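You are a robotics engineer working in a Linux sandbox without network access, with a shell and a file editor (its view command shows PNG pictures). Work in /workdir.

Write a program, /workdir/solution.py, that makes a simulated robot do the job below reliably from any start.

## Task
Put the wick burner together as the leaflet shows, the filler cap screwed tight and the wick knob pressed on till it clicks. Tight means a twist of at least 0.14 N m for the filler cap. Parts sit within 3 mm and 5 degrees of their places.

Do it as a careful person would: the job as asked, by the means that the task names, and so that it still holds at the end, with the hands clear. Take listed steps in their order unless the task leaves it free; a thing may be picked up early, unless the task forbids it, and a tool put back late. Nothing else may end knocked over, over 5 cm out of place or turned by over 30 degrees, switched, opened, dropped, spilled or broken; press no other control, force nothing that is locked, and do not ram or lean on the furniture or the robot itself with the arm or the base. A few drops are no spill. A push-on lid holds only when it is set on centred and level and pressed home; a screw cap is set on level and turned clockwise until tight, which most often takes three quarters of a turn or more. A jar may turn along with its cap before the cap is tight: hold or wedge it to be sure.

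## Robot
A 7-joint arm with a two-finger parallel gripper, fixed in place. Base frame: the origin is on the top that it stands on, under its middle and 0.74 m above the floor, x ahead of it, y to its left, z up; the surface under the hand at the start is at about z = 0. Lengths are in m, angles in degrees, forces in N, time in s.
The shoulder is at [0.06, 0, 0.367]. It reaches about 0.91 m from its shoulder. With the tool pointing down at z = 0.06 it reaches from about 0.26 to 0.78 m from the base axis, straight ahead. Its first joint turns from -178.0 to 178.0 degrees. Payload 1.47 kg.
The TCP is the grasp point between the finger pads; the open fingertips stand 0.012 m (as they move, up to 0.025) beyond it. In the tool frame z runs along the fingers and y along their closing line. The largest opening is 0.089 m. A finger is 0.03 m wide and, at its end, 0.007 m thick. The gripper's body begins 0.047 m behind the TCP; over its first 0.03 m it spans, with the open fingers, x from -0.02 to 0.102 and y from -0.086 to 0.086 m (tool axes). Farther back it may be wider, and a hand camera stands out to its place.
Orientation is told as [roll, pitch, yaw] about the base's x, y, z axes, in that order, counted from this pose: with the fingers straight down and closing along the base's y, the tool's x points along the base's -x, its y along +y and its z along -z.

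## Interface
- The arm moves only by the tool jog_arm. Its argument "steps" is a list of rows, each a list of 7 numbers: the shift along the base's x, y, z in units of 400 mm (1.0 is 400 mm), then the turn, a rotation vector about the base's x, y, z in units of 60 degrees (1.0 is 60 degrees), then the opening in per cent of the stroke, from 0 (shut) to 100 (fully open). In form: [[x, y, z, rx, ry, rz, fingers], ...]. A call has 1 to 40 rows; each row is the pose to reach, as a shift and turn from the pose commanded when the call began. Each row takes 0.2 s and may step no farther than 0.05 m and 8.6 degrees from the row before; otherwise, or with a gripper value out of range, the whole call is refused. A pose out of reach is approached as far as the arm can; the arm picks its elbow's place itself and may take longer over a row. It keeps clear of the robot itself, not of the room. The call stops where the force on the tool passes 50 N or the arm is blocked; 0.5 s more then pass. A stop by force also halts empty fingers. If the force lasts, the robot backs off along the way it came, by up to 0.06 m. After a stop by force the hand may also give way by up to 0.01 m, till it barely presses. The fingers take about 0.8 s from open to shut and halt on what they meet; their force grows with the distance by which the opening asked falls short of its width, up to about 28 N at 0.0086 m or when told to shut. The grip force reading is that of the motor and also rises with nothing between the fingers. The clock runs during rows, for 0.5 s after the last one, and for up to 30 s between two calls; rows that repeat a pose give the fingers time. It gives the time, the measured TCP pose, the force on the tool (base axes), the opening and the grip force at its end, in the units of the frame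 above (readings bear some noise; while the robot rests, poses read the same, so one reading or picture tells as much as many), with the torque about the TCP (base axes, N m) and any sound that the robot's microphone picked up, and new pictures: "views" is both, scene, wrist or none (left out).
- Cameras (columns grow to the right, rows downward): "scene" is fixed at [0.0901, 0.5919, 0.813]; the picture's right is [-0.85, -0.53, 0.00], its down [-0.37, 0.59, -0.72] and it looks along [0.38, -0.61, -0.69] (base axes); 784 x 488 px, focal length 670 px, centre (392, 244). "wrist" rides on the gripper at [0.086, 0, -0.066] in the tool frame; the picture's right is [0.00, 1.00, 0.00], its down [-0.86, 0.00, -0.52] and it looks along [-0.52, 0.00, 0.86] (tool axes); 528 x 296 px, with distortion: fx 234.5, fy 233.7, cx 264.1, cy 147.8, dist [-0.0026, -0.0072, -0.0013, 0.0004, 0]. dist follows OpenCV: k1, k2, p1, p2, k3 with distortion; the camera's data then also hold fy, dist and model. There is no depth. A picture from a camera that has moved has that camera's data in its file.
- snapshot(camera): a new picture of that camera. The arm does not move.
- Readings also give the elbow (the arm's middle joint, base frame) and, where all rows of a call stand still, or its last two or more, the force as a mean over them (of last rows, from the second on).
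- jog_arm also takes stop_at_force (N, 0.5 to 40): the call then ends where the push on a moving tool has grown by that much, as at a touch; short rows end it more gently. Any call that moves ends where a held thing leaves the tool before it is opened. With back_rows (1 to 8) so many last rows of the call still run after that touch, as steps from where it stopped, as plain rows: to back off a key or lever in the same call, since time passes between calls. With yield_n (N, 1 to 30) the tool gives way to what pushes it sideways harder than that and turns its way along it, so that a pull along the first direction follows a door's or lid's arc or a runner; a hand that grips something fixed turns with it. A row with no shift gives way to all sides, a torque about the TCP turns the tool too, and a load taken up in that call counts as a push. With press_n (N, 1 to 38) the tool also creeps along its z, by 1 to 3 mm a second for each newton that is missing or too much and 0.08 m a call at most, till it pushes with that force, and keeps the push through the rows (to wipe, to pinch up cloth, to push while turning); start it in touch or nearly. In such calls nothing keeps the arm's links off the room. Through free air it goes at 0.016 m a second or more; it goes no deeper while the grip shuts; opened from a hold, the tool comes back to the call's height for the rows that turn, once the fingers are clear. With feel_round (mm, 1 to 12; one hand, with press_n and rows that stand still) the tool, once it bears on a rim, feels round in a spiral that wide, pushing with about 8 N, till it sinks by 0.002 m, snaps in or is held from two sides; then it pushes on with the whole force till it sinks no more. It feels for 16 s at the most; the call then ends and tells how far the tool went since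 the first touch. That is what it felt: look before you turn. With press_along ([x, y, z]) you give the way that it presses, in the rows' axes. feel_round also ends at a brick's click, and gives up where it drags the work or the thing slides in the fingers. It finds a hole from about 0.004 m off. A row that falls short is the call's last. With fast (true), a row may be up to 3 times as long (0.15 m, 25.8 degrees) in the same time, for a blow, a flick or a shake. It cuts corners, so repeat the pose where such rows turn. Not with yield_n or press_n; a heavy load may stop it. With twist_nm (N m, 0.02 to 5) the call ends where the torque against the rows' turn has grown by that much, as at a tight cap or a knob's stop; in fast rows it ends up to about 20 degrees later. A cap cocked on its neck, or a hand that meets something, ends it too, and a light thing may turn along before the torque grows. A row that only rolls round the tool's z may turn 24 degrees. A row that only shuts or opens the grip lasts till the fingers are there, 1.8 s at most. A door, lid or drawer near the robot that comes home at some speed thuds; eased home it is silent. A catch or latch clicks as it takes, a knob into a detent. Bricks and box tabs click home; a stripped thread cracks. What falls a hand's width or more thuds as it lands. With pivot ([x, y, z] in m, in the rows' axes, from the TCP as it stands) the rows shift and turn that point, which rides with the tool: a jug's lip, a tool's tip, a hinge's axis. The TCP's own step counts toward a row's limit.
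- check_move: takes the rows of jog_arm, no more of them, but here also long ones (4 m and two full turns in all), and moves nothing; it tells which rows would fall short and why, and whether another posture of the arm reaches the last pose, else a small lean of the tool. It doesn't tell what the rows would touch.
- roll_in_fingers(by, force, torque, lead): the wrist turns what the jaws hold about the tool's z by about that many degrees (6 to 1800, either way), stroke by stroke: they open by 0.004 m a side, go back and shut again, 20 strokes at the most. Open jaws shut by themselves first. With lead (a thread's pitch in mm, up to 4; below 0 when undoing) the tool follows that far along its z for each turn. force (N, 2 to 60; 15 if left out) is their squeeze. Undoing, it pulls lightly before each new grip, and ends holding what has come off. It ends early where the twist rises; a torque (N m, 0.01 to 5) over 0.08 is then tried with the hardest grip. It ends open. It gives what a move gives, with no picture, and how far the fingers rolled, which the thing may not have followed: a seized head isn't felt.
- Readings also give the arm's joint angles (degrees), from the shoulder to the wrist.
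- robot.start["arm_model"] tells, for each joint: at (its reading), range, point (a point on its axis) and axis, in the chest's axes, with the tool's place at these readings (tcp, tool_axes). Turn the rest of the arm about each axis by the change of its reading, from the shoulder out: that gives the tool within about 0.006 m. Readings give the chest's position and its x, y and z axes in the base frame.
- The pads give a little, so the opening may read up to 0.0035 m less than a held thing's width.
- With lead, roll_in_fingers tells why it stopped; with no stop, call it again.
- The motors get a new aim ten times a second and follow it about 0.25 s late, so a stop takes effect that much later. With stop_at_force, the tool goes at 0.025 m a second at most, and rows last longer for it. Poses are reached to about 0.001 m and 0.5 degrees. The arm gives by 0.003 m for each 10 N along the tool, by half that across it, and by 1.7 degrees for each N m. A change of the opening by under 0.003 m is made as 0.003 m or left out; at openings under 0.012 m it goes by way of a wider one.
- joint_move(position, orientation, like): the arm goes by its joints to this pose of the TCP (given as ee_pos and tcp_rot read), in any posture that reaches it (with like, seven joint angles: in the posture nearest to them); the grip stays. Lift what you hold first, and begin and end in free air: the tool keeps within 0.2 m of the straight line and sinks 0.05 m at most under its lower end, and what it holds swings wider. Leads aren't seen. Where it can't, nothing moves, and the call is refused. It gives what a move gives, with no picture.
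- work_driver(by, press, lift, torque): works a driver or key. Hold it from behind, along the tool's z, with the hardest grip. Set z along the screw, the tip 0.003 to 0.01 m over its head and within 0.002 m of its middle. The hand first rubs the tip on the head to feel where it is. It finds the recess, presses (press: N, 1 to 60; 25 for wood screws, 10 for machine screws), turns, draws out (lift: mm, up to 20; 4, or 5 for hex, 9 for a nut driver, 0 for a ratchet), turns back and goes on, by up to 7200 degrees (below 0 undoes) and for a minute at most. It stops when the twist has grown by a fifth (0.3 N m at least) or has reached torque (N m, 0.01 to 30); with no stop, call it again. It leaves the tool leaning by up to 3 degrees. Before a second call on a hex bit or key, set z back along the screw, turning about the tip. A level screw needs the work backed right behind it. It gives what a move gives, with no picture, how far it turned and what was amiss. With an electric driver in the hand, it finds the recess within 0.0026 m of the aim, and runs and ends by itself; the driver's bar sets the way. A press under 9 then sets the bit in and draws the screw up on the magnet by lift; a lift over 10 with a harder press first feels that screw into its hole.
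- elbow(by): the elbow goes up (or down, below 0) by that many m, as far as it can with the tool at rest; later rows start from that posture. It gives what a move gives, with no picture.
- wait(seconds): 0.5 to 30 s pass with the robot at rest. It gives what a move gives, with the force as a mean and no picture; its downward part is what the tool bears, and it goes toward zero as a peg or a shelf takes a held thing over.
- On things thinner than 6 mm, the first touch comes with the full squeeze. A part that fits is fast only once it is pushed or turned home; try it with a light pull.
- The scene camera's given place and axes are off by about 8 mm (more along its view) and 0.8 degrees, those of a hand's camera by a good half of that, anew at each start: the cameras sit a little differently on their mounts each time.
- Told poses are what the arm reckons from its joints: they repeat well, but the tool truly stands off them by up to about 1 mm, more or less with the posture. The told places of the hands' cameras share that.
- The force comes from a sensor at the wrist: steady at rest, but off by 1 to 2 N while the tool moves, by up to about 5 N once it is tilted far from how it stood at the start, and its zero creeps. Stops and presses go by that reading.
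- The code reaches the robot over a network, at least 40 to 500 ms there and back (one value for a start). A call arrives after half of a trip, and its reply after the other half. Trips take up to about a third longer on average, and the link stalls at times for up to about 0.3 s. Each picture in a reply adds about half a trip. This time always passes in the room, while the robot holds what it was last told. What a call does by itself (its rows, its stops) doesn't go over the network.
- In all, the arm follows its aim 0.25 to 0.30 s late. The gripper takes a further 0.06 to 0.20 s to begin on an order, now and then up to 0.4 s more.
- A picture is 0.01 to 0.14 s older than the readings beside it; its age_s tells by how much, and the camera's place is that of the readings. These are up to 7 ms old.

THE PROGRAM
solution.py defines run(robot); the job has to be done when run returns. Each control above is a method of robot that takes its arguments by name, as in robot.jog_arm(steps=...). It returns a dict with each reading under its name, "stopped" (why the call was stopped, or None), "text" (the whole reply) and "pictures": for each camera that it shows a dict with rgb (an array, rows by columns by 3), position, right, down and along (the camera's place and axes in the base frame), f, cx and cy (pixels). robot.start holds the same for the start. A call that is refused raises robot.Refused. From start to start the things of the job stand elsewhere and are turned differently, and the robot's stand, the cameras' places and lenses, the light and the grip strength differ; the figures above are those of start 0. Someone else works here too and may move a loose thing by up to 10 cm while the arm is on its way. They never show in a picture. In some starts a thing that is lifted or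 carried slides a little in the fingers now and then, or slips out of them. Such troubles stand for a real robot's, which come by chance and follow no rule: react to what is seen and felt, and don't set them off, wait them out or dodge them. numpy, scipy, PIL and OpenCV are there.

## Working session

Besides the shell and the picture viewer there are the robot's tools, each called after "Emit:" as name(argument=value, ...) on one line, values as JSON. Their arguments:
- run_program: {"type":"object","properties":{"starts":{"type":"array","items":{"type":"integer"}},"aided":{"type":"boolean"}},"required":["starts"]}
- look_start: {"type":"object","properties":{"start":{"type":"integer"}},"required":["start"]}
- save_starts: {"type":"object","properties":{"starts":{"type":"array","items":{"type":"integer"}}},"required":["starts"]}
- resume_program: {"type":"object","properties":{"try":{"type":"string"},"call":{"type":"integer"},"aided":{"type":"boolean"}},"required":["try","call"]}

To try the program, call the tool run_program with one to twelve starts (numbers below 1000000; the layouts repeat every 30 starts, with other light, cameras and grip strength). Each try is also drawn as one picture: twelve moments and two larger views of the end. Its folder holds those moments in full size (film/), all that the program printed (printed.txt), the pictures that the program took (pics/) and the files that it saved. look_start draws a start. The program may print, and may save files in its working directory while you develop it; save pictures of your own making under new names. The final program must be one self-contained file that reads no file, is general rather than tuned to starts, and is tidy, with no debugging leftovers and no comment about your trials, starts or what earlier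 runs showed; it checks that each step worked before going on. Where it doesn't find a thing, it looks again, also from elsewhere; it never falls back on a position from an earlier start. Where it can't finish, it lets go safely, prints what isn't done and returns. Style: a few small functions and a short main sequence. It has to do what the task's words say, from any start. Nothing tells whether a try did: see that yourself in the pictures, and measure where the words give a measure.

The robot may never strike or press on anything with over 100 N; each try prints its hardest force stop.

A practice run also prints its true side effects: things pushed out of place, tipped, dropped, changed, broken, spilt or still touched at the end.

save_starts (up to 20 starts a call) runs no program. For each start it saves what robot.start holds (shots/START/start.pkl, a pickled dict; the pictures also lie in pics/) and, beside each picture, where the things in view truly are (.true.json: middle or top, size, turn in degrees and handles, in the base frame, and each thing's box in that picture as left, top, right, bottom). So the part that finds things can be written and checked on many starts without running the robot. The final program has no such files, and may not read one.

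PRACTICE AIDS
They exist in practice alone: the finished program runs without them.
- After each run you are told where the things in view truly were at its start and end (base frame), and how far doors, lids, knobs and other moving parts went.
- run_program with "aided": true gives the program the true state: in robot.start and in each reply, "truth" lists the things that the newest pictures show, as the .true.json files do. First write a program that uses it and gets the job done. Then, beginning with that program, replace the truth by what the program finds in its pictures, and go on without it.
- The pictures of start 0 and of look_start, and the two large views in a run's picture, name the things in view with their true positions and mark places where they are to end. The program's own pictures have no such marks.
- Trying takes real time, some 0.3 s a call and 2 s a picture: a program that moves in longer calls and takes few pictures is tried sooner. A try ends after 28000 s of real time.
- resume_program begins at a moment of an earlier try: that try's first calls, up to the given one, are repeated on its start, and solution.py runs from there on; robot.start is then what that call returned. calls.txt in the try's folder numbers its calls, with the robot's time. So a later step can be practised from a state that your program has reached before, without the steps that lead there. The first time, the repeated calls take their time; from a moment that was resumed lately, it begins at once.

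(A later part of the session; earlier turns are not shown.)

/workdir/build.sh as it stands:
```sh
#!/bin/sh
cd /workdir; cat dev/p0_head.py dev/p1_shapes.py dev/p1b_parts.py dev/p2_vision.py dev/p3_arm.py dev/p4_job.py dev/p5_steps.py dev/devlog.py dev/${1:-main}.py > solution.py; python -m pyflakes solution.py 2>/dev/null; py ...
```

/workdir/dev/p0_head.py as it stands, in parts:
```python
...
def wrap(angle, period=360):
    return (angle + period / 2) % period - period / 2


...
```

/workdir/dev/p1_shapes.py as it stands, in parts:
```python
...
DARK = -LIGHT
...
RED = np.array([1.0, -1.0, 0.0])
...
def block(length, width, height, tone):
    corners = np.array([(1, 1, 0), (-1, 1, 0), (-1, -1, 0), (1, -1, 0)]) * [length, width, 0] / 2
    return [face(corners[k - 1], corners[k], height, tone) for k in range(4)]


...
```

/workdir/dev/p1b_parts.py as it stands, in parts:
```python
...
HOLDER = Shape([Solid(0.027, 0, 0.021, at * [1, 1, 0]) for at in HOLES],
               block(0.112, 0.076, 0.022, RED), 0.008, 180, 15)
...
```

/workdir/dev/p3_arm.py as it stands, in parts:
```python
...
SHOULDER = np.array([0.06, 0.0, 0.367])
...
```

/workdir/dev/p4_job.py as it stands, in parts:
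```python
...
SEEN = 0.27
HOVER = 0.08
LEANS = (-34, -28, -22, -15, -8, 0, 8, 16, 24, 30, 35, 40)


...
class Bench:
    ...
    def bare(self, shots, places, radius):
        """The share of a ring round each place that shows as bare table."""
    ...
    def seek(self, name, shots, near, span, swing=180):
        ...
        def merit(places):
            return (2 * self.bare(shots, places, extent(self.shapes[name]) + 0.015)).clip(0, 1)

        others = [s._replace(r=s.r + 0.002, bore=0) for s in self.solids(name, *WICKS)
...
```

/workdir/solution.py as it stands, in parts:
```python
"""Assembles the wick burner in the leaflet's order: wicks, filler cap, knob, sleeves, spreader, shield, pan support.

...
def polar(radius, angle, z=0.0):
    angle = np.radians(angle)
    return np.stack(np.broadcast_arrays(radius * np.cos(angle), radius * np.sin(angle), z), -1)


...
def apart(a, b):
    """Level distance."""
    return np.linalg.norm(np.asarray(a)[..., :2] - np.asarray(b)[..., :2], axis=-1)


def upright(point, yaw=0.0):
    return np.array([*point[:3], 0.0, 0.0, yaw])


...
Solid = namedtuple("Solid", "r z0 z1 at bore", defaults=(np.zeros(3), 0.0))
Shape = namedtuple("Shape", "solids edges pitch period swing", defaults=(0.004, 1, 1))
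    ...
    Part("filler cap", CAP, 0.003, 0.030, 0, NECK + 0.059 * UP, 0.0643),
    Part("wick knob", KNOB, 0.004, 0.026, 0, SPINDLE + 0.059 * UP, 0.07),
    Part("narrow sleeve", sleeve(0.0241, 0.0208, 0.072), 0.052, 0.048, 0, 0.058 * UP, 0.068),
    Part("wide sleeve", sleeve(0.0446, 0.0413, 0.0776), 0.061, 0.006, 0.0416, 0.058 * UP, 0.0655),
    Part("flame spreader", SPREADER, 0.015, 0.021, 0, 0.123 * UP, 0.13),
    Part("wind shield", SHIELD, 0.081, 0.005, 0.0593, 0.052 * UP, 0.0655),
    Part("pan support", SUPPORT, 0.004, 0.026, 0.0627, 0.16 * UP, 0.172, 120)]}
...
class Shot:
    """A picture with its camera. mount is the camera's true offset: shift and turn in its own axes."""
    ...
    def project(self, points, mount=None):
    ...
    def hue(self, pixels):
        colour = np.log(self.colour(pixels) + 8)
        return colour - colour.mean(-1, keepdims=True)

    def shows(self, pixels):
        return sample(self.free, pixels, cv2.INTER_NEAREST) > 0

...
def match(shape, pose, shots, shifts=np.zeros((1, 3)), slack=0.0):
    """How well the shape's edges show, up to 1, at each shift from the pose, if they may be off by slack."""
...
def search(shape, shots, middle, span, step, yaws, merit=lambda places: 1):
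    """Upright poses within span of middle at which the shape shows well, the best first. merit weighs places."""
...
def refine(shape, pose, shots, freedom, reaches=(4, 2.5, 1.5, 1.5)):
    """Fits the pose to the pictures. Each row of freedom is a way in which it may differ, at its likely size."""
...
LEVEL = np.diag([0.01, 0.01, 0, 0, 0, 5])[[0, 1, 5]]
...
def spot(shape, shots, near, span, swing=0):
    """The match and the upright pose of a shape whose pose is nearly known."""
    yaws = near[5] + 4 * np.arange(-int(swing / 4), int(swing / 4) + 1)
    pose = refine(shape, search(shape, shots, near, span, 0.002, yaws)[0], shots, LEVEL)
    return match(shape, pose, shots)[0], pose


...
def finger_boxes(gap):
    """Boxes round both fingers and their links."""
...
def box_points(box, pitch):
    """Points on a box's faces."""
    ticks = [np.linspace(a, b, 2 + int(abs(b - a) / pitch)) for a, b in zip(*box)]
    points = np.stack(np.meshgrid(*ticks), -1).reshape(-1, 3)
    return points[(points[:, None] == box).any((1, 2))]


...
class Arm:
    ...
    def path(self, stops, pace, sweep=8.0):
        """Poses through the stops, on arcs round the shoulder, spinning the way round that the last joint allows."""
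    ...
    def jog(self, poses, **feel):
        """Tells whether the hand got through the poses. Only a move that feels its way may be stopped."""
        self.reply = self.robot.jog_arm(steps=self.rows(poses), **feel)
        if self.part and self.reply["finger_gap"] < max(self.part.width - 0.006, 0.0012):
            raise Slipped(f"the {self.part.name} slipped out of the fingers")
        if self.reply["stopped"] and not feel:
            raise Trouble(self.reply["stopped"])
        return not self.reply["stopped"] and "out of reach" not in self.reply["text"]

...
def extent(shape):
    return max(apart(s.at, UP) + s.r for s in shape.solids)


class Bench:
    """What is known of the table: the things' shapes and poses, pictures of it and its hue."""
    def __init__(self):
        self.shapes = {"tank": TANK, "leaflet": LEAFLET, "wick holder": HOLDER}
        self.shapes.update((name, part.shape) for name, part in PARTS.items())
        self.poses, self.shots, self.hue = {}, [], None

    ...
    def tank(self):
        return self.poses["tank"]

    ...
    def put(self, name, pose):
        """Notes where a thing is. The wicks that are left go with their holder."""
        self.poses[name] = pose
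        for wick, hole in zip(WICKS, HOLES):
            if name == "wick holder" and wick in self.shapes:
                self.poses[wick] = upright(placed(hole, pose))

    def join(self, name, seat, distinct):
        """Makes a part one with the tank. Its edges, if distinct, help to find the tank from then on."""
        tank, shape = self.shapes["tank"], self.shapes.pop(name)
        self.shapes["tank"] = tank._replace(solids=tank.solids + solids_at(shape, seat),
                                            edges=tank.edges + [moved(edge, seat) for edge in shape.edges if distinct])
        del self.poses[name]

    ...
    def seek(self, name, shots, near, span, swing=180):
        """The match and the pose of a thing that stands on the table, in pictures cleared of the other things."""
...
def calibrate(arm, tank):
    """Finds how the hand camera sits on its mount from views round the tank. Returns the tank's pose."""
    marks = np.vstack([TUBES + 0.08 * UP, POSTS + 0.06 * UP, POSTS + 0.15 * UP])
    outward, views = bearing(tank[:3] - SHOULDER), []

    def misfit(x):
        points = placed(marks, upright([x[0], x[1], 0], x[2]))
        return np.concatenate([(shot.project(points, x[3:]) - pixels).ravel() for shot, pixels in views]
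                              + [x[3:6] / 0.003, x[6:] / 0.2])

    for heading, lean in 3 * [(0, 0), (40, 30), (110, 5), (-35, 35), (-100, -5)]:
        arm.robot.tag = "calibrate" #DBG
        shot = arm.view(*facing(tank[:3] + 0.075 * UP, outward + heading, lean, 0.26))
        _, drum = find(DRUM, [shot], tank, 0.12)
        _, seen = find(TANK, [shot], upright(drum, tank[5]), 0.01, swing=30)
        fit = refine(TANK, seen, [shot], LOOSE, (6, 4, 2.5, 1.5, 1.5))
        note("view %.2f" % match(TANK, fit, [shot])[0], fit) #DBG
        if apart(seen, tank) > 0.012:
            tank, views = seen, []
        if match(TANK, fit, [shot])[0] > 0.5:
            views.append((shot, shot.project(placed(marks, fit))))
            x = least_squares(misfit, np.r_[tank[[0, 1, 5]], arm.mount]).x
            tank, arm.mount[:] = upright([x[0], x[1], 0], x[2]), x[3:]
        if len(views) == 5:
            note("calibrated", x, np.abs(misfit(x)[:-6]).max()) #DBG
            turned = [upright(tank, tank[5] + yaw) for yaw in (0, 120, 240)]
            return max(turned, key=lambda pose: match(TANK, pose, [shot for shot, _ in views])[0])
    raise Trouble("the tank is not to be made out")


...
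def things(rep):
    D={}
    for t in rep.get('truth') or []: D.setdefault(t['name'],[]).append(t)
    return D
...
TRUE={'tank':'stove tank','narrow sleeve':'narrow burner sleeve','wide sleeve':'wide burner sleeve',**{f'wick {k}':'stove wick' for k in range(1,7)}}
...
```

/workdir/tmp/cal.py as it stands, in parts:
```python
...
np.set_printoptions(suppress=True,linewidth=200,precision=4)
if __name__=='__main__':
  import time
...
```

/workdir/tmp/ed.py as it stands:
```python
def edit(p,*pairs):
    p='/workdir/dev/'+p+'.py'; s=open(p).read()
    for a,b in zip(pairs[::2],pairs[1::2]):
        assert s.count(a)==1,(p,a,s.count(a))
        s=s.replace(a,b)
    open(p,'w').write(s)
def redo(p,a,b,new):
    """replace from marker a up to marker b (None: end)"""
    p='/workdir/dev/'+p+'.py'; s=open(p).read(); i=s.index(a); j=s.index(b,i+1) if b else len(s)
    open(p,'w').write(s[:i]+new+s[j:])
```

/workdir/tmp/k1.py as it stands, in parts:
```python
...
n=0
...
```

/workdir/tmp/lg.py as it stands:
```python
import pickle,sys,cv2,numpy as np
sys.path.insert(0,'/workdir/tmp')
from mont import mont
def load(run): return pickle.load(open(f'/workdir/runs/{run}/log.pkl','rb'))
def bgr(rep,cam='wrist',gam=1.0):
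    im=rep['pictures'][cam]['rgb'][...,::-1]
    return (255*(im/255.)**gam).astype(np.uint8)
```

View /workdir/tmp/a.png

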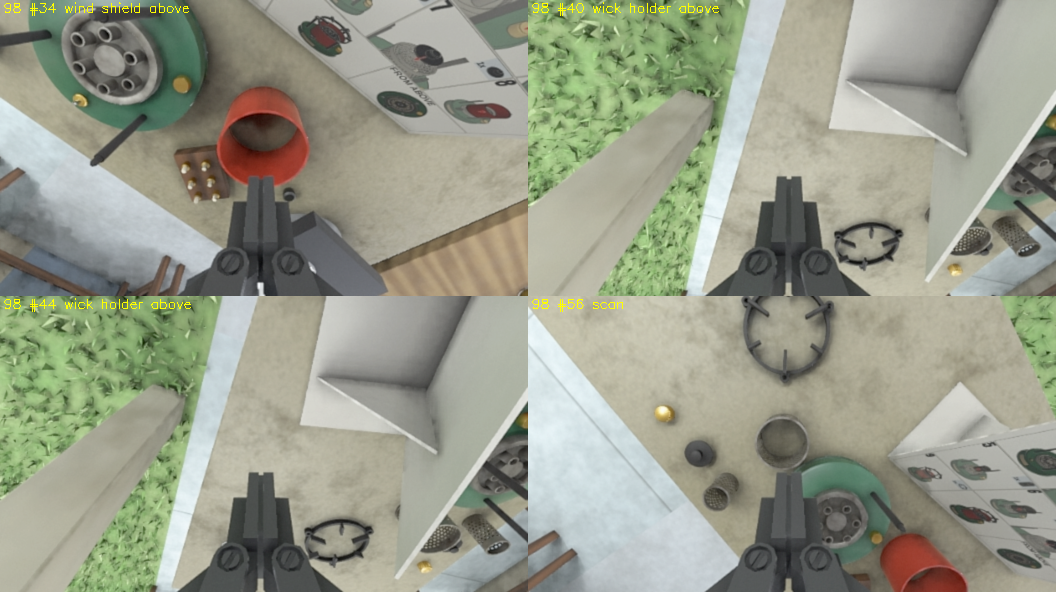

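```bash
cd /workdir && python - <<'E'
exec(open('tmp/ed.py').read())
edit('p2_vision','''    pose = refine(shape, search(shape, shots, near, span, 0.002, yaws)[0], shots, LEVEL)''','''    pose = refine(shape, search(shape, shots, near, span, 0.002, yaws)[0], shots, LEVEL[:2 + (shape.period > 1)])''')
E
./build.sh; cat > tmp/sv.py <<'E'
# offline: true vs best false score of every part in the saved scans
import sys,glob,re; sys.path.insert(0,'/workdir/tmp')
from lg import *
exec(open('/workdir/solution.py').read())
def shot_of(r,mount):
    axes=Rotation.from_euler("xyz", r["tcp_rot"], degrees=True).as_matrix() @ np.diag([-1, 1, -1])
    return Shot(r['pictures']['wrist'],mount,[np.array(r['ee_pos'])+box_points(b,1)@axes.T for b in finger_boxes(r['finger_gap'])])
def bench_of(run):
    L=load(run); mount=[r for t,r in L if t=='mount'][0]; b=Bench()
    est=[e for t,r in L if isinstance(r,dict) for e in r.get('est',[])]
    b.put('tank',[e[2] for e in est if e[1]=='calibrated'][0])
    b.shots=[shot_of(r,mount) for t,r in L if t=='scan'][:5]
    rings=[s.project(b.tank[:3]+polar(0.16,np.arange(0,360,3))[None]) for s in b.shots]
    b.hue=np.median(np.vstack([s.hue(r)[s.shows(r)] for s,r in zip(b.shots,rings)]),0)
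    b.put('leaflet',[e[2] for e in est if e[0]=='leaflet'][0])
    T={}
    for t,r in L[:14]:
        if isinstance(r,dict): T.update(things(r))
    return b,T,L,mount
if __name__=='__main__':
  for d in sorted(glob.glob('/workdir/runs/02[56]_*'))[int(sys.argv[1])::2]:
    run=d.split('/')[-1]; b,T,L,m=bench_of(run); out=[]
    for name in ("wind shield","wick holder","pan support","wide sleeve","narrow sleeve","flame spreader","filler cap","wick knob"):
        c=np.array(T[TRUE.get(name,name)][0]['centre'])
        s,p=b.seek(name,b.shots,upright(c),0.02)
        b.shapes['x']=Shape([Solid(extent(b.shapes[name])*.8,0,.02)],[]); b.poses['x']=p
        f,q=b.seek(name,b.shots,b.tank,0.55); del b.poses['x']
        b.put(name,p); out.append('%s %.2f/%.2f%s'%(name.split()[name.startswith(('wi','pan','f')) and name!='wide sleeve'][:4],s,f,'!' if f>.8*s and apart(p,q)>.03 else ' '))
    print(run,' '.join(out),flush=True)
E
(python tmp/sv.py 0 > tmp/o0 2>&1 & python tmp/sv.py 1 > tmp/o1 2>&1; wait); cat tmp/o0 tmp/o1
```

```text
025_start61 shie 0.79/0.84  hold 0.51/0.42! supp 0.66/0.51  wide 0.48/0.34  narr 0.41/0.37! spre 0.74/0.59  cap 0.75/0.26  knob 0.64/0.34 
025_start67 shie 0.87/0.90  hold 0.50/0.38  supp 0.69/0.48  wide 0.62/0.55  narr 0.54/0.37  spre 0.66/0.44  cap 0.68/0.32  knob 0.57/0.35 
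025_start70 shie 0.79/0.85  hold 0.54/0.47! supp 0.64/0.47  wide 0.66/0.63  narr 0.51/0.44! spre 0.67/0.54! cap 0.88/0.22  knob 0.69/0.39 
025_start76 shie 0.89/0.88  hold 0.50/0.36  supp 0.60/0.55  wide 0.53/0.46  narr 0.48/0.54  spre 0.70/0.54  cap 0.87/0.30  knob 0.66/0.38 
025_start78 shie 0.92/0.92  hold 0.54/0.49! supp 0.58/0.49  wide 0.53/0.40  narr 0.57/0.42  spre 0.72/0.40  cap 0.81/0.29  knob 0.46/0.33 
025_start87 shie 0.91/0.91  hold 0.56/0.44  supp 0.60/0.39  wide 0.51/0.45  narr 0.48/0.42! spre 0.74/0.46  cap 0.87/0.19  knob 0.76/0.42 
026_start101 shie 0.91/0.91  hold 0.55/0.43  supp 0.68/0.49  wide 0.66/0.59  narr 0.46/0.38! spre 0.69/0.51  cap 0.85/0.24  knob 0.65/0.41 
026_start103 shie 0.91/0.91  hold 0.42/0.20  supp 0.69/0.56  wide 0.48/0.38  narr 0.51/0.43! spre 0.65/0.51  cap 0.76/0.35  knob 0.66/0.57!
026_start75 shie 0.90/0.90  hold 0.50/0.42  supp 0.63/0.46  wide 0.55/0.45  narr 0.55/0.62  spre 0.68/0.48  cap 0.79/0.29  knob 0.67/0.32 
026_start90 shie 0.91/0.91  hold 0.48/0.38  supp 0.69/0.41  wide 0.48/0.34  narr 0.46/0.37! spre 0.68/0.44  cap 0.80/0.31  knob 0.65/0.29 
026_start94 shie 0.89/0.89  hold 0.48/0.37  supp 0.59/0.50  wide 0.56/0.53  narr 0.56/0.41  spre 0.70/0.54  cap 0.79/0.30  knob 0.71/0.45 
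026_start96 shie 0.87/0.92  hold 0.55/0.47! supp 0.67/0.35  wide 0.60/0.55  narr 0.47/0.41! spre 0.69/0.43  cap 0.79/0.22  knob 0.65/0.44 
025_start62 shie 0.86/0.88  hold 0.51/0.38  supp 0.65/0.50  wide 0.62/0.54  narr 0.52/0.36  spre 0.62/0.47  cap 0.81/0.22  knob 0.58/0.48!
025_start69 shie 0.92/0.92  hold 0.54/0.43  supp 0.68/0.45  wide 0.53/0.41  narr 0.54/0.45! spre 0.72/0.38  cap 0.81/0.43  knob 0.63/0.28 
025_start75 shie 0.90/0.90  hold 0.50/0.41  supp 0.63/0.45  wide 0.55/0.44  narr 0.55/0.62  spre 0.68/0.50  cap 0.78/0.35  knob 0.68/0.35 
025_start77 shie 0.85/0.89  hold 0.52/0.41  supp 0.67/0.37  wide 0.41/0.36! narr 0.46/0.39! spre 0.65/0.54! cap 0.83/0.32  knob 0.64/0.44 
025_start82 shie 0.89/0.89  hold 0.51/0.40  supp 0.65/0.49  wide 0.51/0.40  narr 0.52/0.46! spre 0.63/0.47  cap 0.68/0.32  knob 0.58/0.39 
025_start89 shie 0.84/0.88  hold 0.49/0.55! supp 0.64/0.47  wide 0.49/0.36  narr 0.50/0.34  spre 0.64/0.48  cap 0.75/0.27  knob 0.60/0.43 
026_start102 shie 0.91/0.91  hold 0.55/0.39  supp 0.63/0.55  wide 0.59/0.49  narr 0.59/0.44  spre 0.72/0.43  cap 0.73/0.38  knob 0.76/0.38 
026_start104 shie 0.90/0.90  hold 0.55/0.41  supp 0.65/0.55  wide 0.54/0.50  narr 0.64/0.42  spre 0.71/0.51  cap 0.84/0.30  knob 0.61/0.38 
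026_start82 shie 0.89/0.89  hold 0.50/0.39  supp 0.65/0.42  wide 0.51/0.40  narr 0.52/0.45! spre 0.63/0.46  cap 0.69/0.30  knob 0.58/0.36 
026_start93 shie 0.91/0.91  hold 0.55/0.42  supp 0.64/0.54  wide 0.57/0.52  narr 0.50/0.40! spre 0.74/0.52  cap 0.80/0.56  knob 0.63/0.32 
026_start95 shie 0.88/0.92  hold 0.55/0.42  supp 0.70/0.52  wide 0.78/0.75  narr 0.51/0.34  spre 0.73/0.46  cap 0.85/0.22  knob 0.68/0.43 
026_start98 shie 0.85/0.90  hold 0.47/0.48! supp 0.65/0.44  wide 0.44/0.36! narr 0.49/0.43! spre 0.70/0.56! cap 0.72/0.20  knob 0.71/0.44 
```

```bash
cd /workdir && python - <<'E'
s=open('tmp/sv.py').read()
s=s.replace("b.shapes['x']=Shape([Solid(extent(b.shapes[name])*.8,0,.02)],[])","b.shapes['x']=Shape([Solid(extent(b.shapes[name])+.004,0,max(z.z1 for z in b.shapes[name].solids)+.003)],[])")
s=s.replace("'!' if f>.8*s and apart(p,q)>.03 else ' ')","what(T,q) if f>.7*s else '')")
s=s.replace("if __name__","def what(T,q):\n    d,n=min((apart(t['centre'],q),n) for n in T for t in T[n])\n    return '('+(n[:9] if d<.05 else '%.2f,%.2f'%tuple(q[:2]))+')'\nif __name__")
open('tmp/sv.py','w').write(s)
E
(python tmp/sv.py 0 > tmp/o0 2>&1 & python tmp/sv.py 1 > tmp/o1 2>&1; wait); cat tmp/o0 tmp/o1 | cut -c10-
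```

```text
61 shie 0.79/0.16 hold 0.51/0.42(0.11,-0.49) supp 0.66/0.35 wide 0.48/0.34(pan suppo) narr 0.41/0.37(0.94,-0.43) spre 0.74/0.59(0.94,-0.43) cap 0.75/0.23 knob 0.64/0.34
67 shie 0.87/0.12 hold 0.50/0.33 supp 0.69/0.34 wide 0.62/0.35 narr 0.54/0.37 spre 0.66/0.44 cap 0.68/0.27 knob 0.57/0.35
70 shie 0.79/0.16 hold 0.54/0.47(0.53,-0.47) supp 0.64/0.40 wide 0.66/0.33 narr 0.51/0.44(0.79,-0.17) spre 0.67/0.54(0.94,-0.43) cap 0.88/0.22 knob 0.69/0.39
76 shie 0.89/0.11 hold 0.50/0.36(0.63,-0.47) supp 0.60/0.34 wide 0.53/0.30 narr 0.48/0.43(0.70,-0.20) spre 0.70/0.54(0.95,-0.43) cap 0.87/0.20 knob 0.66/0.38
78 shie 0.92/0.11 hold 0.54/0.49(0.46,-0.49) supp 0.58/0.32 wide 0.53/0.33 narr 0.57/0.41(flame spr) spre 0.72/0.26 cap 0.81/0.15 knob 0.46/0.33(filler ca)
87 shie 0.91/0.14 hold 0.56/0.22 supp 0.60/0.38 wide 0.51/0.35 narr 0.48/0.42(0.82,-0.07) spre 0.74/0.46 cap 0.87/0.19 knob 0.76/0.42
101 shie 0.91/0.15 hold 0.55/0.43(0.64,-0.49) supp 0.68/0.38 wide 0.66/0.35 narr 0.46/0.38(flame spr) spre 0.69/0.51(0.94,-0.43) cap 0.85/0.31 knob 0.65/0.41
103 shie 0.91/0.14 hold 0.42/0.20 supp 0.69/0.28 wide 0.48/0.25 narr 0.51/0.43(0.69,0.14) spre 0.65/0.51(0.90,-0.07) cap 0.76/0.15 knob 0.66/0.57(0.89,-0.09)
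75 shie 0.90/0.14 hold 0.50/0.30 supp 0.63/0.34 wide 0.55/0.32 narr 0.55/0.38 spre 0.68/0.48 cap 0.79/0.29 knob 0.67/0.32
90 shie 0.91/0.18 hold 0.48/0.38(0.58,-0.49) supp 0.69/0.35 wide 0.48/0.29 narr 0.46/0.37(0.79,-0.23) spre 0.68/0.21 cap 0.80/0.24 knob 0.65/0.29
94 shie 0.89/0.10 hold 0.48/0.30 supp 0.59/0.33 wide 0.56/0.32 narr 0.56/0.41(0.95,-0.43) spre 0.70/0.54(0.95,-0.42) cap 0.79/0.30 knob 0.71/0.45
96 shie 0.87/0.14 hold 0.55/0.47(0.10,-0.77) supp 0.67/0.32 wide 0.60/0.44(pan suppo) narr 0.47/0.41(0.39,-0.70) spre 0.69/0.27 cap 0.79/0.22 knob 0.65/0.44
62 shie 0.86/0.16 hold 0.51/0.38(0.06,-0.49) supp 0.65/0.33 wide 0.62/0.32 narr 0.52/0.36 spre 0.62/0.31 cap 0.81/0.22 knob 0.58/0.48(flame spr)
69 shie 0.92/0.15 hold 0.54/0.43(0.58,-0.49) supp 0.68/0.31 wide 0.53/0.31 narr 0.54/0.45(0.77,-0.23) spre 0.72/0.24 cap 0.81/0.29 knob 0.63/0.28
75 shie 0.90/0.14 hold 0.50/0.30 supp 0.63/0.31 wide 0.55/0.31 narr 0.55/0.35 spre 0.68/0.50(0.95,-0.43) cap 0.78/0.35 knob 0.68/0.35
77 shie 0.85/0.14 hold 0.52/0.34 supp 0.67/0.37 wide 0.41/0.36(pan suppo) narr 0.46/0.40(flame spr) spre 0.65/0.54(0.94,-0.43) cap 0.83/0.20 knob 0.64/0.44
82 shie 0.89/0.16 hold 0.51/0.30 supp 0.65/0.33 wide 0.51/0.28 narr 0.52/0.46(flame spr) spre 0.63/0.26 cap 0.68/0.18 knob 0.58/0.39
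89 shie 0.84/0.14 hold 0.49/0.55(-0.02,-0.65) supp 0.64/0.24 wide 0.49/0.25 narr 0.50/0.34 spre 0.64/0.31 cap 0.75/0.14 knob 0.60/0.43(flame spr)
102 shie 0.91/0.12 hold 0.55/0.27 supp 0.63/0.36 wide 0.59/0.30 narr 0.59/0.44(0.63,-0.50) spre 0.72/0.32 cap 0.73/0.38 knob 0.76/0.38
104 shie 0.90/0.18 hold 0.55/0.32 supp 0.65/0.37 wide 0.54/0.32 narr 0.64/0.34 spre 0.71/0.51(0.95,-0.42) cap 0.84/0.30 knob 0.61/0.38
82 shie 0.89/0.16 hold 0.50/0.25 supp 0.65/0.34 wide 0.51/0.36 narr 0.52/0.45(flame spr) spre 0.63/0.24 cap 0.69/0.19 knob 0.58/0.36
93 shie 0.91/0.10 hold 0.55/0.26 supp 0.64/0.35 wide 0.57/0.34 narr 0.50/0.39(0.79,-0.13) spre 0.74/0.52(0.95,-0.42) cap 0.80/0.32 knob 0.63/0.32
95 shie 0.88/0.14 hold 0.55/0.40(0.64,-0.49) supp 0.70/0.32 wide 0.78/0.29 narr 0.51/0.34 spre 0.73/0.37 cap 0.85/0.22 knob 0.68/0.43
98 shie 0.85/0.10 hold 0.47/0.48(0.59,-0.48) supp 0.65/0.30 wide 0.44/0.36(pan suppo) narr 0.49/0.43(0.78,-0.22) spre 0.70/0.56(0.95,-0.43) cap 0.72/0.20 knob 0.71/0.44
```

```bash
cd /workdir && cat > tmp/sv2.py <<'E'
import sys; sys.path.insert(0,'/workdir/tmp')
from sv import *
for d in sorted(glob.glob('/workdir/runs/02[56]_*'))[int(sys.argv[1])::2]:
    run=d.split('/')[-1]; b,T,L,m=bench_of(run); out=[]
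    b.put('wind shield',b.seek('wind shield',b.shots,upright(T['wind shield'][0]['centre']),0.02)[1])
    name='wick holder'; c=np.array(T[name][0]['centre'])
    for k in (0,.3,.6,1):
        b.shapes[name]=HOLDER._replace(edges=block(0.112, 0.076, 0.022, RED+k*DARK))
        s,p=b.seek(name,b.shots,upright(c),0.02)
        b.shapes['x']=Shape([Solid(extent(b.shapes[name])+.004,0,.05)],[]); b.poses['x']=p
        f,q=b.seek(name,b.shots,b.tank,0.55); del b.poses['x']
        out.append('%.2f/%.2f %.1fmm %.1f%s'%(s,f,1e3*apart(p,c),wrap(p[5]-T[name][0]['yaw'],90),what(T,q) if f>.7*s else ''))
    print(run[9:],' | '.join(out),flush=True)
E
(python tmp/sv2.py 0 > tmp/o0 2>&1 & python tmp/sv2.py 1 > tmp/o1 2>&1; wait); cat tmp/o0 tmp/o1
```

```text
61 0.51/0.42 1.5mm 1.9(0.11,-0.49) | 0.55/0.40 1.5mm 1.3(pan suppo) | 0.54/0.57 1.2mm 2.5(pan suppo) | 0.58/0.67 2.6mm 0.6(pan suppo)
67 0.50/0.33 0.9mm -0.5 | 0.57/0.41 1.0mm -0.3(0.30,-0.22) | 0.59/0.59 1.0mm -0.4(0.30,-0.22) | 0.60/0.69 1.1mm -0.3(0.29,-0.22)
70 0.54/0.47 1.8mm -1.8(0.53,-0.47) | 0.62/0.49 1.9mm -1.0(wind shie) | 0.64/0.65 2.0mm -1.3(0.28,-0.21) | 0.62/0.67 1.9mm -1.0(0.28,-0.21)
76 0.50/0.36 1.1mm -2.4(0.63,-0.47) | 0.50/0.43 2.7mm -0.7(flame spr) | 0.54/0.56 7.1mm -0.8(0.24,-0.25) | 0.61/0.67 7.5mm -0.6(pan suppo)
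78 0.54/0.49 1.0mm -0.3(0.46,-0.49) | 0.64/0.40 1.0mm -0.2 | 0.64/0.57 1.0mm -0.5(pan suppo) | 0.62/0.66 1.4mm -0.9(pan suppo)
87 0.56/0.22 0.5mm 1.0 | 0.59/0.47 0.6mm -0.5(0.91,0.20) | 0.59/0.54 3.1mm -2.9(narrow bu) | 0.58/0.57 1.4mm -0.5(narrow bu)
101 0.55/0.43 2.7mm -0.6(0.64,-0.49) | 0.56/0.43 2.7mm -0.7(0.99,0.09) | 0.55/0.54 1.2mm -1.8(pan suppo) | 0.59/0.69 4.1mm -4.6(0.30,-0.26)
103 0.42/0.20 2.9mm 0.0 | 0.52/0.43 2.8mm 0.1(0.90,-0.11) | 0.56/0.52 2.9mm -0.1(0.86,0.45) | 0.59/0.51 2.9mm -0.0(0.90,-0.10)
75 0.50/0.30 1.9mm 0.1 | 0.53/0.29 1.8mm 0.4 | 0.51/0.51 2.0mm 0.3(0.94,0.10) | 0.55/0.47 14.9mm -14.2(0.76,0.10)
90 0.48/0.38 0.2mm 0.3(0.58,-0.49) | 0.56/0.38 0.4mm 0.6 | 0.58/0.50 3.6mm 3.3(pan suppo) | 0.63/0.63 5.0mm 3.1(pan suppo)
94 0.48/0.30 0.9mm 0.6 | 0.45/0.45 6.8mm 0.6(0.94,0.10) | 0.54/0.55 7.2mm 0.5(0.30,-0.22) | 0.58/0.59 18.1mm 0.6(0.31,-0.22)
96 0.55/0.47 0.7mm 0.1(0.10,-0.77) | 0.63/0.40 0.6mm 0.0 | 0.65/0.48 0.6mm 0.0(0.77,-0.64) | 0.65/0.56 0.6mm 0.0(pan suppo)
62 0.51/0.38 2.0mm -1.3(0.06,-0.49) | 0.54/0.40 1.7mm -0.4(0.95,0.10) | 0.54/0.50 1.6mm -0.3(0.95,0.10) | 0.55/0.51 1.6mm -0.4(flame spr)
69 0.54/0.43 0.9mm 0.2(0.58,-0.49) | 0.60/0.43 0.9mm 0.4(narrow bu) | 0.62/0.58 0.7mm 0.8(narrow bu) | 0.70/0.66 3.0mm -0.9(narrow bu)
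75 0.50/0.30 1.8mm -0.6 | 0.53/0.33 1.7mm -0.5 | 0.52/0.40 1.8mm -0.3(flame spr) | 0.55/0.45 11.7mm -11.9(flame spr)
77 0.52/0.34 1.1mm -0.7 | 0.55/0.43 1.3mm -0.8(0.94,0.10) | 0.54/0.58 1.2mm -0.7(pan suppo) | 0.54/0.65 0.4mm -0.2(pan suppo)
82 0.51/0.30 0.4mm 0.8 | 0.60/0.39 0.4mm 0.8 | 0.62/0.46 0.5mm 0.8(pan suppo) | 0.63/0.54 0.4mm 0.9(pan suppo)
89 0.49/0.55 2.4mm 0.2(-0.02,-0.65) | 0.57/0.44 2.4mm 0.0(-0.02,-0.64) | 0.61/0.46 2.3mm 0.1(pan suppo) | 0.61/0.42 2.3mm 0.0
102 0.55/0.27 0.7mm 0.5 | 0.56/0.51 0.3mm 0.2(0.93,-0.35) | 0.55/0.60 1.5mm -1.1(0.93,-0.35) | 0.56/0.64 6.9mm -0.8(0.93,-0.35)
104 0.55/0.32 1.4mm 0.4 | 0.58/0.46 1.2mm 0.3(0.98,0.10) | 0.56/0.58 4.7mm -4.0(pan suppo) | 0.59/0.65 5.2mm -4.4(pan suppo)
82 0.50/0.25 1.0mm 0.3 | 0.58/0.39 0.8mm 0.7 | 0.61/0.46 0.7mm 0.7(pan suppo) | 0.60/0.55 0.8mm 0.4(pan suppo)
93 0.55/0.26 2.0mm -0.4 | 0.56/0.40 2.0mm -0.6(flame spr) | 0.56/0.48 2.6mm -0.5(flame spr) | 0.61/0.60 7.4mm -0.4(narrow bu)
95 0.55/0.40 0.6mm -0.2(0.64,-0.49) | 0.63/0.41 0.6mm -0.2 | 0.63/0.58 0.6mm -0.1(pan suppo) | 0.64/0.67 2.3mm 3.1(pan suppo)
98 0.47/0.48 1.3mm -1.1(0.59,-0.48) | 0.57/0.35 1.2mm -1.1 | 0.62/0.44 1.4mm -0.9(0.20,-0.27) | 0.69/0.53 4.6mm -3.8(0.19,-0.27)
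```

```bash
cd /workdir && python - <<'E'
exec(open('tmp/ed.py').read())
edit('p4_job','''            return (2 * self.bare(shots, places, extent(self.shapes[name]) + 0.015)).clip(0, 1)
''','''            clear = (2 * self.bare(shots, places, extent(self.shapes[name]) + 0.015)).clip(0, 1)
            filled = 1 - self.bare(shots, places, 0.025) if name == "wick holder" else 1
            return clear * filled * (apart(places, SHOULDER) < REACH)
''','''HOVER = 0.08
''','''HOVER = 0.08
REACH = 0.93
''')
s=open('tmp/sv.py').read()
s=s.replace('("wind shield","wick holder","pan support","wide sleeve","narrow sleeve","flame spreader","filler cap","wick knob")','("wind shield","filler cap","pan support","flame spreader","wick holder","wide sleeve","narrow sleeve","wick knob")')
open('tmp/sv.py','w').write(s)
E
./build.sh; (python tmp/sv.py 0 > tmp/o0 2>&1 & python tmp/sv.py 1 > tmp/o1 2>&1; wait); cat tmp/o0 tmp/o1 | cut -c10-
```

```text
61 shie 0.79/0.16 cap 0.78/0.28 supp 0.66/0.35 spre 0.74/0.33 hold 0.50/0.25 wide 0.48/0.34(pan suppo) narr 0.41/0.29(0.80,-0.13) knob 0.64/0.34
67 shie 0.87/0.12 cap 0.68/0.40 supp 0.69/0.34 spre 0.66/0.27 hold 0.50/0.37(0.55,-0.47) wide 0.62/0.35 narr 0.54/0.37 knob 0.57/0.35
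70 shie 0.79/0.16 cap 0.88/0.26 supp 0.64/0.40 spre 0.67/0.29 hold 0.52/0.38(0.51,-0.49) wide 0.66/0.33 narr 0.51/0.44(0.79,-0.17) knob 0.69/0.37
76 shie 0.89/0.11 cap 0.87/0.38 supp 0.60/0.34 spre 0.70/0.29 hold 0.49/0.26 wide 0.53/0.30 narr 0.48/0.43(0.70,-0.20) knob 0.66/0.35
78 shie 0.92/0.10 cap 0.81/0.25 supp 0.58/0.32 spre 0.72/0.27 hold 0.53/0.39(0.40,-0.49) wide 0.53/0.33 narr 0.57/0.33 knob 0.46/0.33(filler ca)
87 shie 0.91/0.14 cap 0.87/0.34 supp 0.60/0.38 spre 0.74/0.31 hold 0.56/0.08 wide 0.51/0.35 narr 0.48/0.42(0.82,-0.07) knob 0.76/0.29
101 shie 0.91/0.15 cap 0.85/0.31 supp 0.68/0.38 spre 0.69/0.28 hold 0.55/0.25 wide 0.66/0.35 narr 0.46/0.35(0.83,-0.09) knob 0.65/0.41
103 shie 0.91/0.14 cap 0.72/0.36 supp 0.69/0.28 spre 0.65/0.51(0.90,-0.07) hold 0.35/0.10 wide 0.48/0.25 narr 0.51/0.43(0.69,0.14) knob 0.66/0.57(0.89,-0.09)
75 shie 0.90/0.14 cap 0.79/0.29 supp 0.63/0.34 spre 0.68/0.25 hold 0.49/0.13 wide 0.55/0.32 narr 0.55/0.38 knob 0.67/0.34
90 shie 0.91/0.18 cap 0.80/0.22 supp 0.69/0.35 spre 0.63/0.27 hold 0.45/0.31 wide 0.48/0.29 narr 0.46/0.37(0.79,-0.23) knob 0.65/0.32
94 shie 0.89/0.10 cap 0.79/0.27 supp 0.59/0.33 spre 0.70/0.27 hold 0.46/0.21 wide 0.56/0.30 narr 0.56/0.33 knob 0.71/0.27
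96 shie 0.87/0.14 cap 0.79/0.32 supp 0.67/0.32 spre 0.69/0.32 hold 0.55/0.32 wide 0.60/0.44(pan suppo) narr 0.47/0.41(0.39,-0.70) knob 0.65/0.44
62 shie 0.86/0.16 cap 0.81/0.29 supp 0.65/0.33 spre 0.62/0.31 hold 0.51/0.24 wide 0.62/0.32 narr 0.52/0.36 knob 0.58/0.48(flame spr)
69 shie 0.92/0.15 cap 0.81/0.39 supp 0.68/0.31 spre 0.69/0.30 hold 0.54/0.27 wide 0.53/0.31 narr 0.52/0.45(0.77,-0.23) knob 0.63/0.28
75 shie 0.90/0.14 cap 0.78/0.35 supp 0.63/0.31 spre 0.68/0.26 hold 0.48/0.21 wide 0.55/0.31 narr 0.55/0.35 knob 0.68/0.35
77 shie 0.85/0.14 cap 0.83/0.32 supp 0.67/0.37 spre 0.65/0.26 hold 0.51/0.21 wide 0.41/0.36(pan suppo) narr 0.46/0.37(0.80,-0.15) knob 0.64/0.41
82 shie 0.89/0.16 cap 0.68/0.24 supp 0.65/0.33 spre 0.63/0.37 hold 0.48/0.30 wide 0.51/0.28 narr 0.52/0.50(flame spr) knob 0.58/0.39
89 shie 0.84/0.14 cap 0.75/0.28 supp 0.64/0.24 spre 0.64/0.31 hold 0.48/0.47(-0.07,-0.62) wide 0.49/0.25 narr 0.50/0.31 knob 0.60/0.43(flame spr)
102 shie 0.91/0.12 cap 0.73/0.33 supp 0.63/0.36 spre 0.72/0.32 hold 0.50/0.08 wide 0.59/0.30 narr 0.59/0.44(0.63,-0.50) knob 0.76/0.38
104 shie 0.90/0.18 cap 0.84/0.25 supp 0.65/0.37 spre 0.71/0.27 hold 0.54/0.32 wide 0.54/0.32 narr 0.66/0.34 knob 0.61/0.37
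82 shie 0.89/0.16 cap 0.69/0.24 supp 0.65/0.34 spre 0.63/0.36 hold 0.47/0.24 wide 0.51/0.36 narr 0.52/0.50(flame spr) knob 0.58/0.36
93 shie 0.91/0.10 cap 0.80/0.36 supp 0.64/0.35 spre 0.67/0.28 hold 0.55/0.26 wide 0.57/0.27 narr 0.50/0.39(0.79,-0.13) knob 0.63/0.32
95 shie 0.88/0.14 cap 0.85/0.32 supp 0.70/0.32 spre 0.73/0.30 hold 0.54/0.30 wide 0.78/0.29 narr 0.51/0.34 knob 0.68/0.43
98 shie 0.85/0.10 cap 0.72/0.28 supp 0.65/0.30 spre 0.63/0.32 hold 0.45/0.41(0.54,-0.47) wide 0.44/0.36(pan suppo) narr 0.53/0.43(0.78,-0.22) knob 0.71/0.41
```

```bash
cd /workdir && python - <<'E'
import glob,re,collections,numpy as np
D=collections.defaultdict(list)
for f in glob.glob('runs/02[56]_*/notes.txt'):
    for l in open(f):
        m=re.match(r'#\d+ t\d+ (.*?) (scan|above|look|sighted|done) (-?[\d.]+) .*true-est \[(.*?)\]',l)
        if m:
            e=np.array(m[4].split(),float); n=re.sub(r' \d','',m[1])
            ok=np.hypot(*e[:2])<(14 if 'supp' in n else 8)
            D[n,m[2],ok].append(float(m[3]))
for k in sorted(D):
    v=np.sort(D[k]); print(k,len(v),v[:5] if k[2] else v[-5:],np.median(v))
E
cat > tmp/sv3.py <<'E'
import sys; sys.path.insert(0,'/workdir/tmp')
src=open('/workdir/tmp/sv.py').read().replace("exec(open('/workdir/solution.py').read())","exec(open('/workdir/solution.py').read().replace('weight + 0.2','weight + 0.2*len(shots)'))")
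exec(src)
E
(python tmp/sv3.py 0 > tmp/o0 2>&1 & python tmp/sv3.py 1 > tmp/o1 2>&1; wait); cat tmp/o0 tmp/o1 | cut -c10-
```

```text
('filler cap', 'above', np.False_) 2 [0.4  0.53] 0.465
('filler cap', 'above', np.True_) 78 [0.42 0.48 0.49 0.52 0.56] 0.74
('filler cap', 'done', np.True_) 19 [0.7  0.7  0.71 0.72 0.73] 0.75
('filler cap', 'look', np.False_) 1 [0.64] 0.64
('filler cap', 'look', np.True_) 34 [0.55 0.63 0.67 0.67 0.71] 0.735
('filler cap', 'scan', np.True_) 24 [0.69 0.69 0.71 0.73 0.73] 0.795
('flame spreader', 'above', np.True_) 42 [0.58 0.61 0.61 0.62 0.63] 0.66
('flame spreader', 'done', np.True_) 16 [0.   0.01 0.01 0.05 0.07] 0.10500000000000001
('flame spreader', 'look', np.True_) 18 [0.59 0.62 0.64 0.65 0.66] 0.675
('flame spreader', 'scan', np.True_) 24 [0.53 0.61 0.63 0.64 0.65] 0.69
('narrow sleeve', 'above', np.True_) 44 [0.33 0.38 0.39 0.39 0.4 ] 0.52
('narrow sleeve', 'done', np.True_) 17 [0.26 0.28 0.28 0.28 0.29] 0.31
('narrow sleeve', 'look', np.True_) 20 [0.32 0.37 0.41 0.47 0.48] 0.535
('narrow sleeve', 'scan', np.True_) 24 [0.42 0.45 0.46 0.46 0.47] 0.51
('pan support', 'above', np.True_) 60 [0.52 0.53 0.53 0.53 0.53] 0.58
('pan support', 'done', np.True_) 16 [0.37 0.38 0.4  0.4  0.41] 0.43
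('pan support', 'look', np.True_) 19 [0.39 0.4  0.4  0.4  0.41] 0.44
('pan support', 'scan', np.True_) 24 [0.59 0.59 0.6  0.6  0.62] 0.65
('tank', 'above', np.False_) 3 [0.35 0.43 0.6 ] 0.43
('tank', 'above', np.True_) 265 [0.26 0.31 0.31 0.31 0.33] 0.57
('tank', 'sighted', np.True_) 287 [0.25 0.33 0.34 0.36 0.36] 0.59
('wick', 'done', np.True_) 135 [0.52 0.53 0.55 0.55 0.56] 0.69
('wick', 'look', np.False_) 5 [-0.15  0.04  0.08  0.09  0.12] 0.08
('wick', 'look', np.True_) 139 [0.45 0.45 0.46 0.46 0.47] 0.58
('wick holder', 'above', np.False_) 11 [0.2  0.21 0.32 0.38 0.4 ] 0.2
('wick holder', 'above', np.True_) 166 [0.34 0.36 0.36 0.36 0.36] 0.45
('wick holder', 'scan', np.False_) 5 [0.48 0.49 0.51 0.55 0.59] 0.51
('wick holder', 'scan', np.True_) 23 [0.42 0.48 0.48 0.48 0.5 ] 0.51
('wick knob', 'above', np.False_) 3 [0.2  0.32 0.38] 0.32
('wick knob', 'above', np.True_) 67 [0.36 0.4  0.43 0.44 0.47] 0.6
('wick knob', 'done', np.True_) 18 [-0.02 -0.02  0.01  0.02  0.02] 0.135
('wick knob', 'look', np.True_) 37 [0.35 0.37 0.37 0.38 0.41] 0.47
('wick knob', 'scan', np.True_) 24 [0.46 0.57 0.57 0.58 0.58] 0.65
('wide sleeve', 'above', np.False_) 20 [0.18 0.18 0.18 0.21 0.25] 0.15
('wide sleeve', 'above', np.True_) 60 [0.37 0.39 0.4  0.41 0.42] 0.51
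('wide sleeve', 'done', np.True_) 16 [0.3  0.35 0.38 0.38 0.39] 0.41500000000000004
('wide sleeve', 'look', np.True_) 36 [0.4  0.4  0.4  0.41 0.45] 0.52
('wide sleeve', 'scan', np.False_) 10 [0.32 0.33 0.34 0.35 0.35] 0.31
('wide sleeve', 'scan', np.True_) 24 [0.38 0.42 0.47 0.48 0.48] 0.53
('wind shield', 'above', np.False_) 2 [0.04 0.05] 0.045
('wind shield', 'above', np.True_) 52 [0.72 0.75 0.77 0.77 0.78] 0.8
('wind shield', 'done', np.True_) 16 [0.77 0.78 0.79 0.79 0.8 ] 0.81
('wind shield', 'look', np.True_) 28 [0.64 0.78 0.8  0.8  0.8 ] 0.81
('wind shield', 'scan', np.True_) 25 [0.79 0.79 0.84 0.84 0.85] 0.89
61 shie 0.62/0.10 cap 0.63/0.22 supp 0.48/0.16 spre 0.62/0.26 hold 0.37/0.12 wide 0.39/0.11 narr 0.33/0.17 knob 0.51/0.20
67 shie 0.66/0.09 cap 0.50/0.33 supp 0.46/0.16 spre 0.53/0.23 hold 0.40/0.04 wide 0.49/0.19 narr 0.43/0.18 knob 0.41/0.16
70 shie 0.61/0.12 cap 0.64/0.21 supp 0.46/0.18 spre 0.51/0.25 hold 0.41/0.14 wide 0.53/0.14 narr 0.42/0.22 knob 0.53/0.24
76 shie 0.68/0.07 cap 0.64/0.31 supp 0.44/0.14 spre 0.55/0.20 hold 0.37/0.16 wide 0.43/0.17 narr 0.39/0.25 knob 0.53/0.21
78 shie 0.72/0.10 cap 0.59/0.20 supp 0.42/0.15 spre 0.53/0.22 hold 0.39/0.15 wide 0.43/0.17 narr 0.45/0.20 knob 0.33/0.18
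87 shie 0.72/0.11 cap 0.64/0.27 supp 0.39/0.15 spre 0.54/0.25 hold 0.43/0.04 wide 0.41/0.16 narr 0.38/0.22 knob 0.61/0.19
101 shie 0.69/0.11 cap 0.63/0.22 supp 0.50/0.17 spre 0.54/0.21 hold 0.40/0.09 wide 0.52/0.13 narr 0.35/0.17 knob 0.52/0.23
103 shie 0.70/0.10 cap 0.54/0.27 supp 0.56/0.12 spre 0.48/0.31 hold 0.27/0.05 wide 0.40/0.15 narr 0.40/0.20 knob 0.48/0.34(0.89,-0.09)
75 shie 0.66/0.10 cap 0.58/0.20 supp 0.43/0.16 spre 0.54/0.19 hold 0.36/0.08 wide 0.44/0.13 narr 0.44/0.15 knob 0.52/0.19
90 shie 0.70/0.13 cap 0.59/0.18 supp 0.49/0.16 spre 0.53/0.22 hold 0.34/0.13 wide 0.38/0.15 narr 0.37/0.16 knob 0.47/0.16
94 shie 0.64/0.08 cap 0.58/0.20 supp 0.41/0.15 spre 0.51/0.23 hold 0.36/0.04 wide 0.45/0.14 narr 0.45/0.15 knob 0.52/0.14
96 shie 0.70/0.10 cap 0.58/0.25 supp 0.49/0.13 spre 0.52/0.25 hold 0.42/0.12 wide 0.48/0.16 narr 0.38/0.17 knob 0.48/0.21
62 shie 0.68/0.11 cap 0.59/0.21 supp 0.47/0.15 spre 0.48/0.25 hold 0.37/0.05 wide 0.50/0.18 narr 0.41/0.18 knob 0.43/0.26
69 shie 0.73/0.11 cap 0.67/0.32 supp 0.50/0.15 spre 0.55/0.24 hold 0.42/0.12 wide 0.43/0.13 narr 0.40/0.17 knob 0.51/0.16
75 shie 0.67/0.10 cap 0.57/0.23 supp 0.43/0.15 spre 0.54/0.21 hold 0.35/0.08 wide 0.44/0.15 narr 0.44/0.15 knob 0.53/0.18
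77 shie 0.68/0.11 cap 0.61/0.27 supp 0.47/0.17 spre 0.52/0.22 hold 0.40/0.08 wide 0.34/0.16 narr 0.38/0.23 knob 0.51/0.21
82 shie 0.69/0.12 cap 0.53/0.19 supp 0.43/0.15 spre 0.43/0.31(narrow bu) hold 0.37/0.08 wide 0.43/0.15 narr 0.42/0.19 knob 0.43/0.16
89 shie 0.65/0.09 cap 0.55/0.21 supp 0.47/0.13 spre 0.51/0.25 hold 0.36/0.22 wide 0.39/0.14 narr 0.41/0.19 knob 0.44/0.22
102 shie 0.70/0.10 cap 0.61/0.26 supp 0.46/0.18 spre 0.58/0.27 hold 0.40/0.05 wide 0.49/0.16 narr 0.49/0.20 knob 0.56/0.21
104 shie 0.73/0.14 cap 0.65/0.20 supp 0.47/0.17 spre 0.58/0.22 hold 0.40/0.04 wide 0.43/0.14 narr 0.52/0.14 knob 0.48/0.18
82 shie 0.69/0.12 cap 0.53/0.19 supp 0.43/0.16 spre 0.43/0.31(narrow bu) hold 0.37/0.08 wide 0.43/0.13 narr 0.42/0.18 knob 0.42/0.20
93 shie 0.68/0.08 cap 0.58/0.28 supp 0.45/0.15 spre 0.51/0.23 hold 0.42/0.14 wide 0.45/0.14 narr 0.40/0.17 knob 0.46/0.17
95 shie 0.68/0.10 cap 0.67/0.25 supp 0.51/0.15 spre 0.60/0.24 hold 0.41/0.11 wide 0.61/0.13 narr 0.41/0.16 knob 0.51/0.22
98 shie 0.68/0.07 cap 0.53/0.22 supp 0.48/0.11 spre 0.51/0.23 hold 0.35/0.14 wide 0.36/0.15 narr 0.42/0.16 knob 0.53/0.20
```

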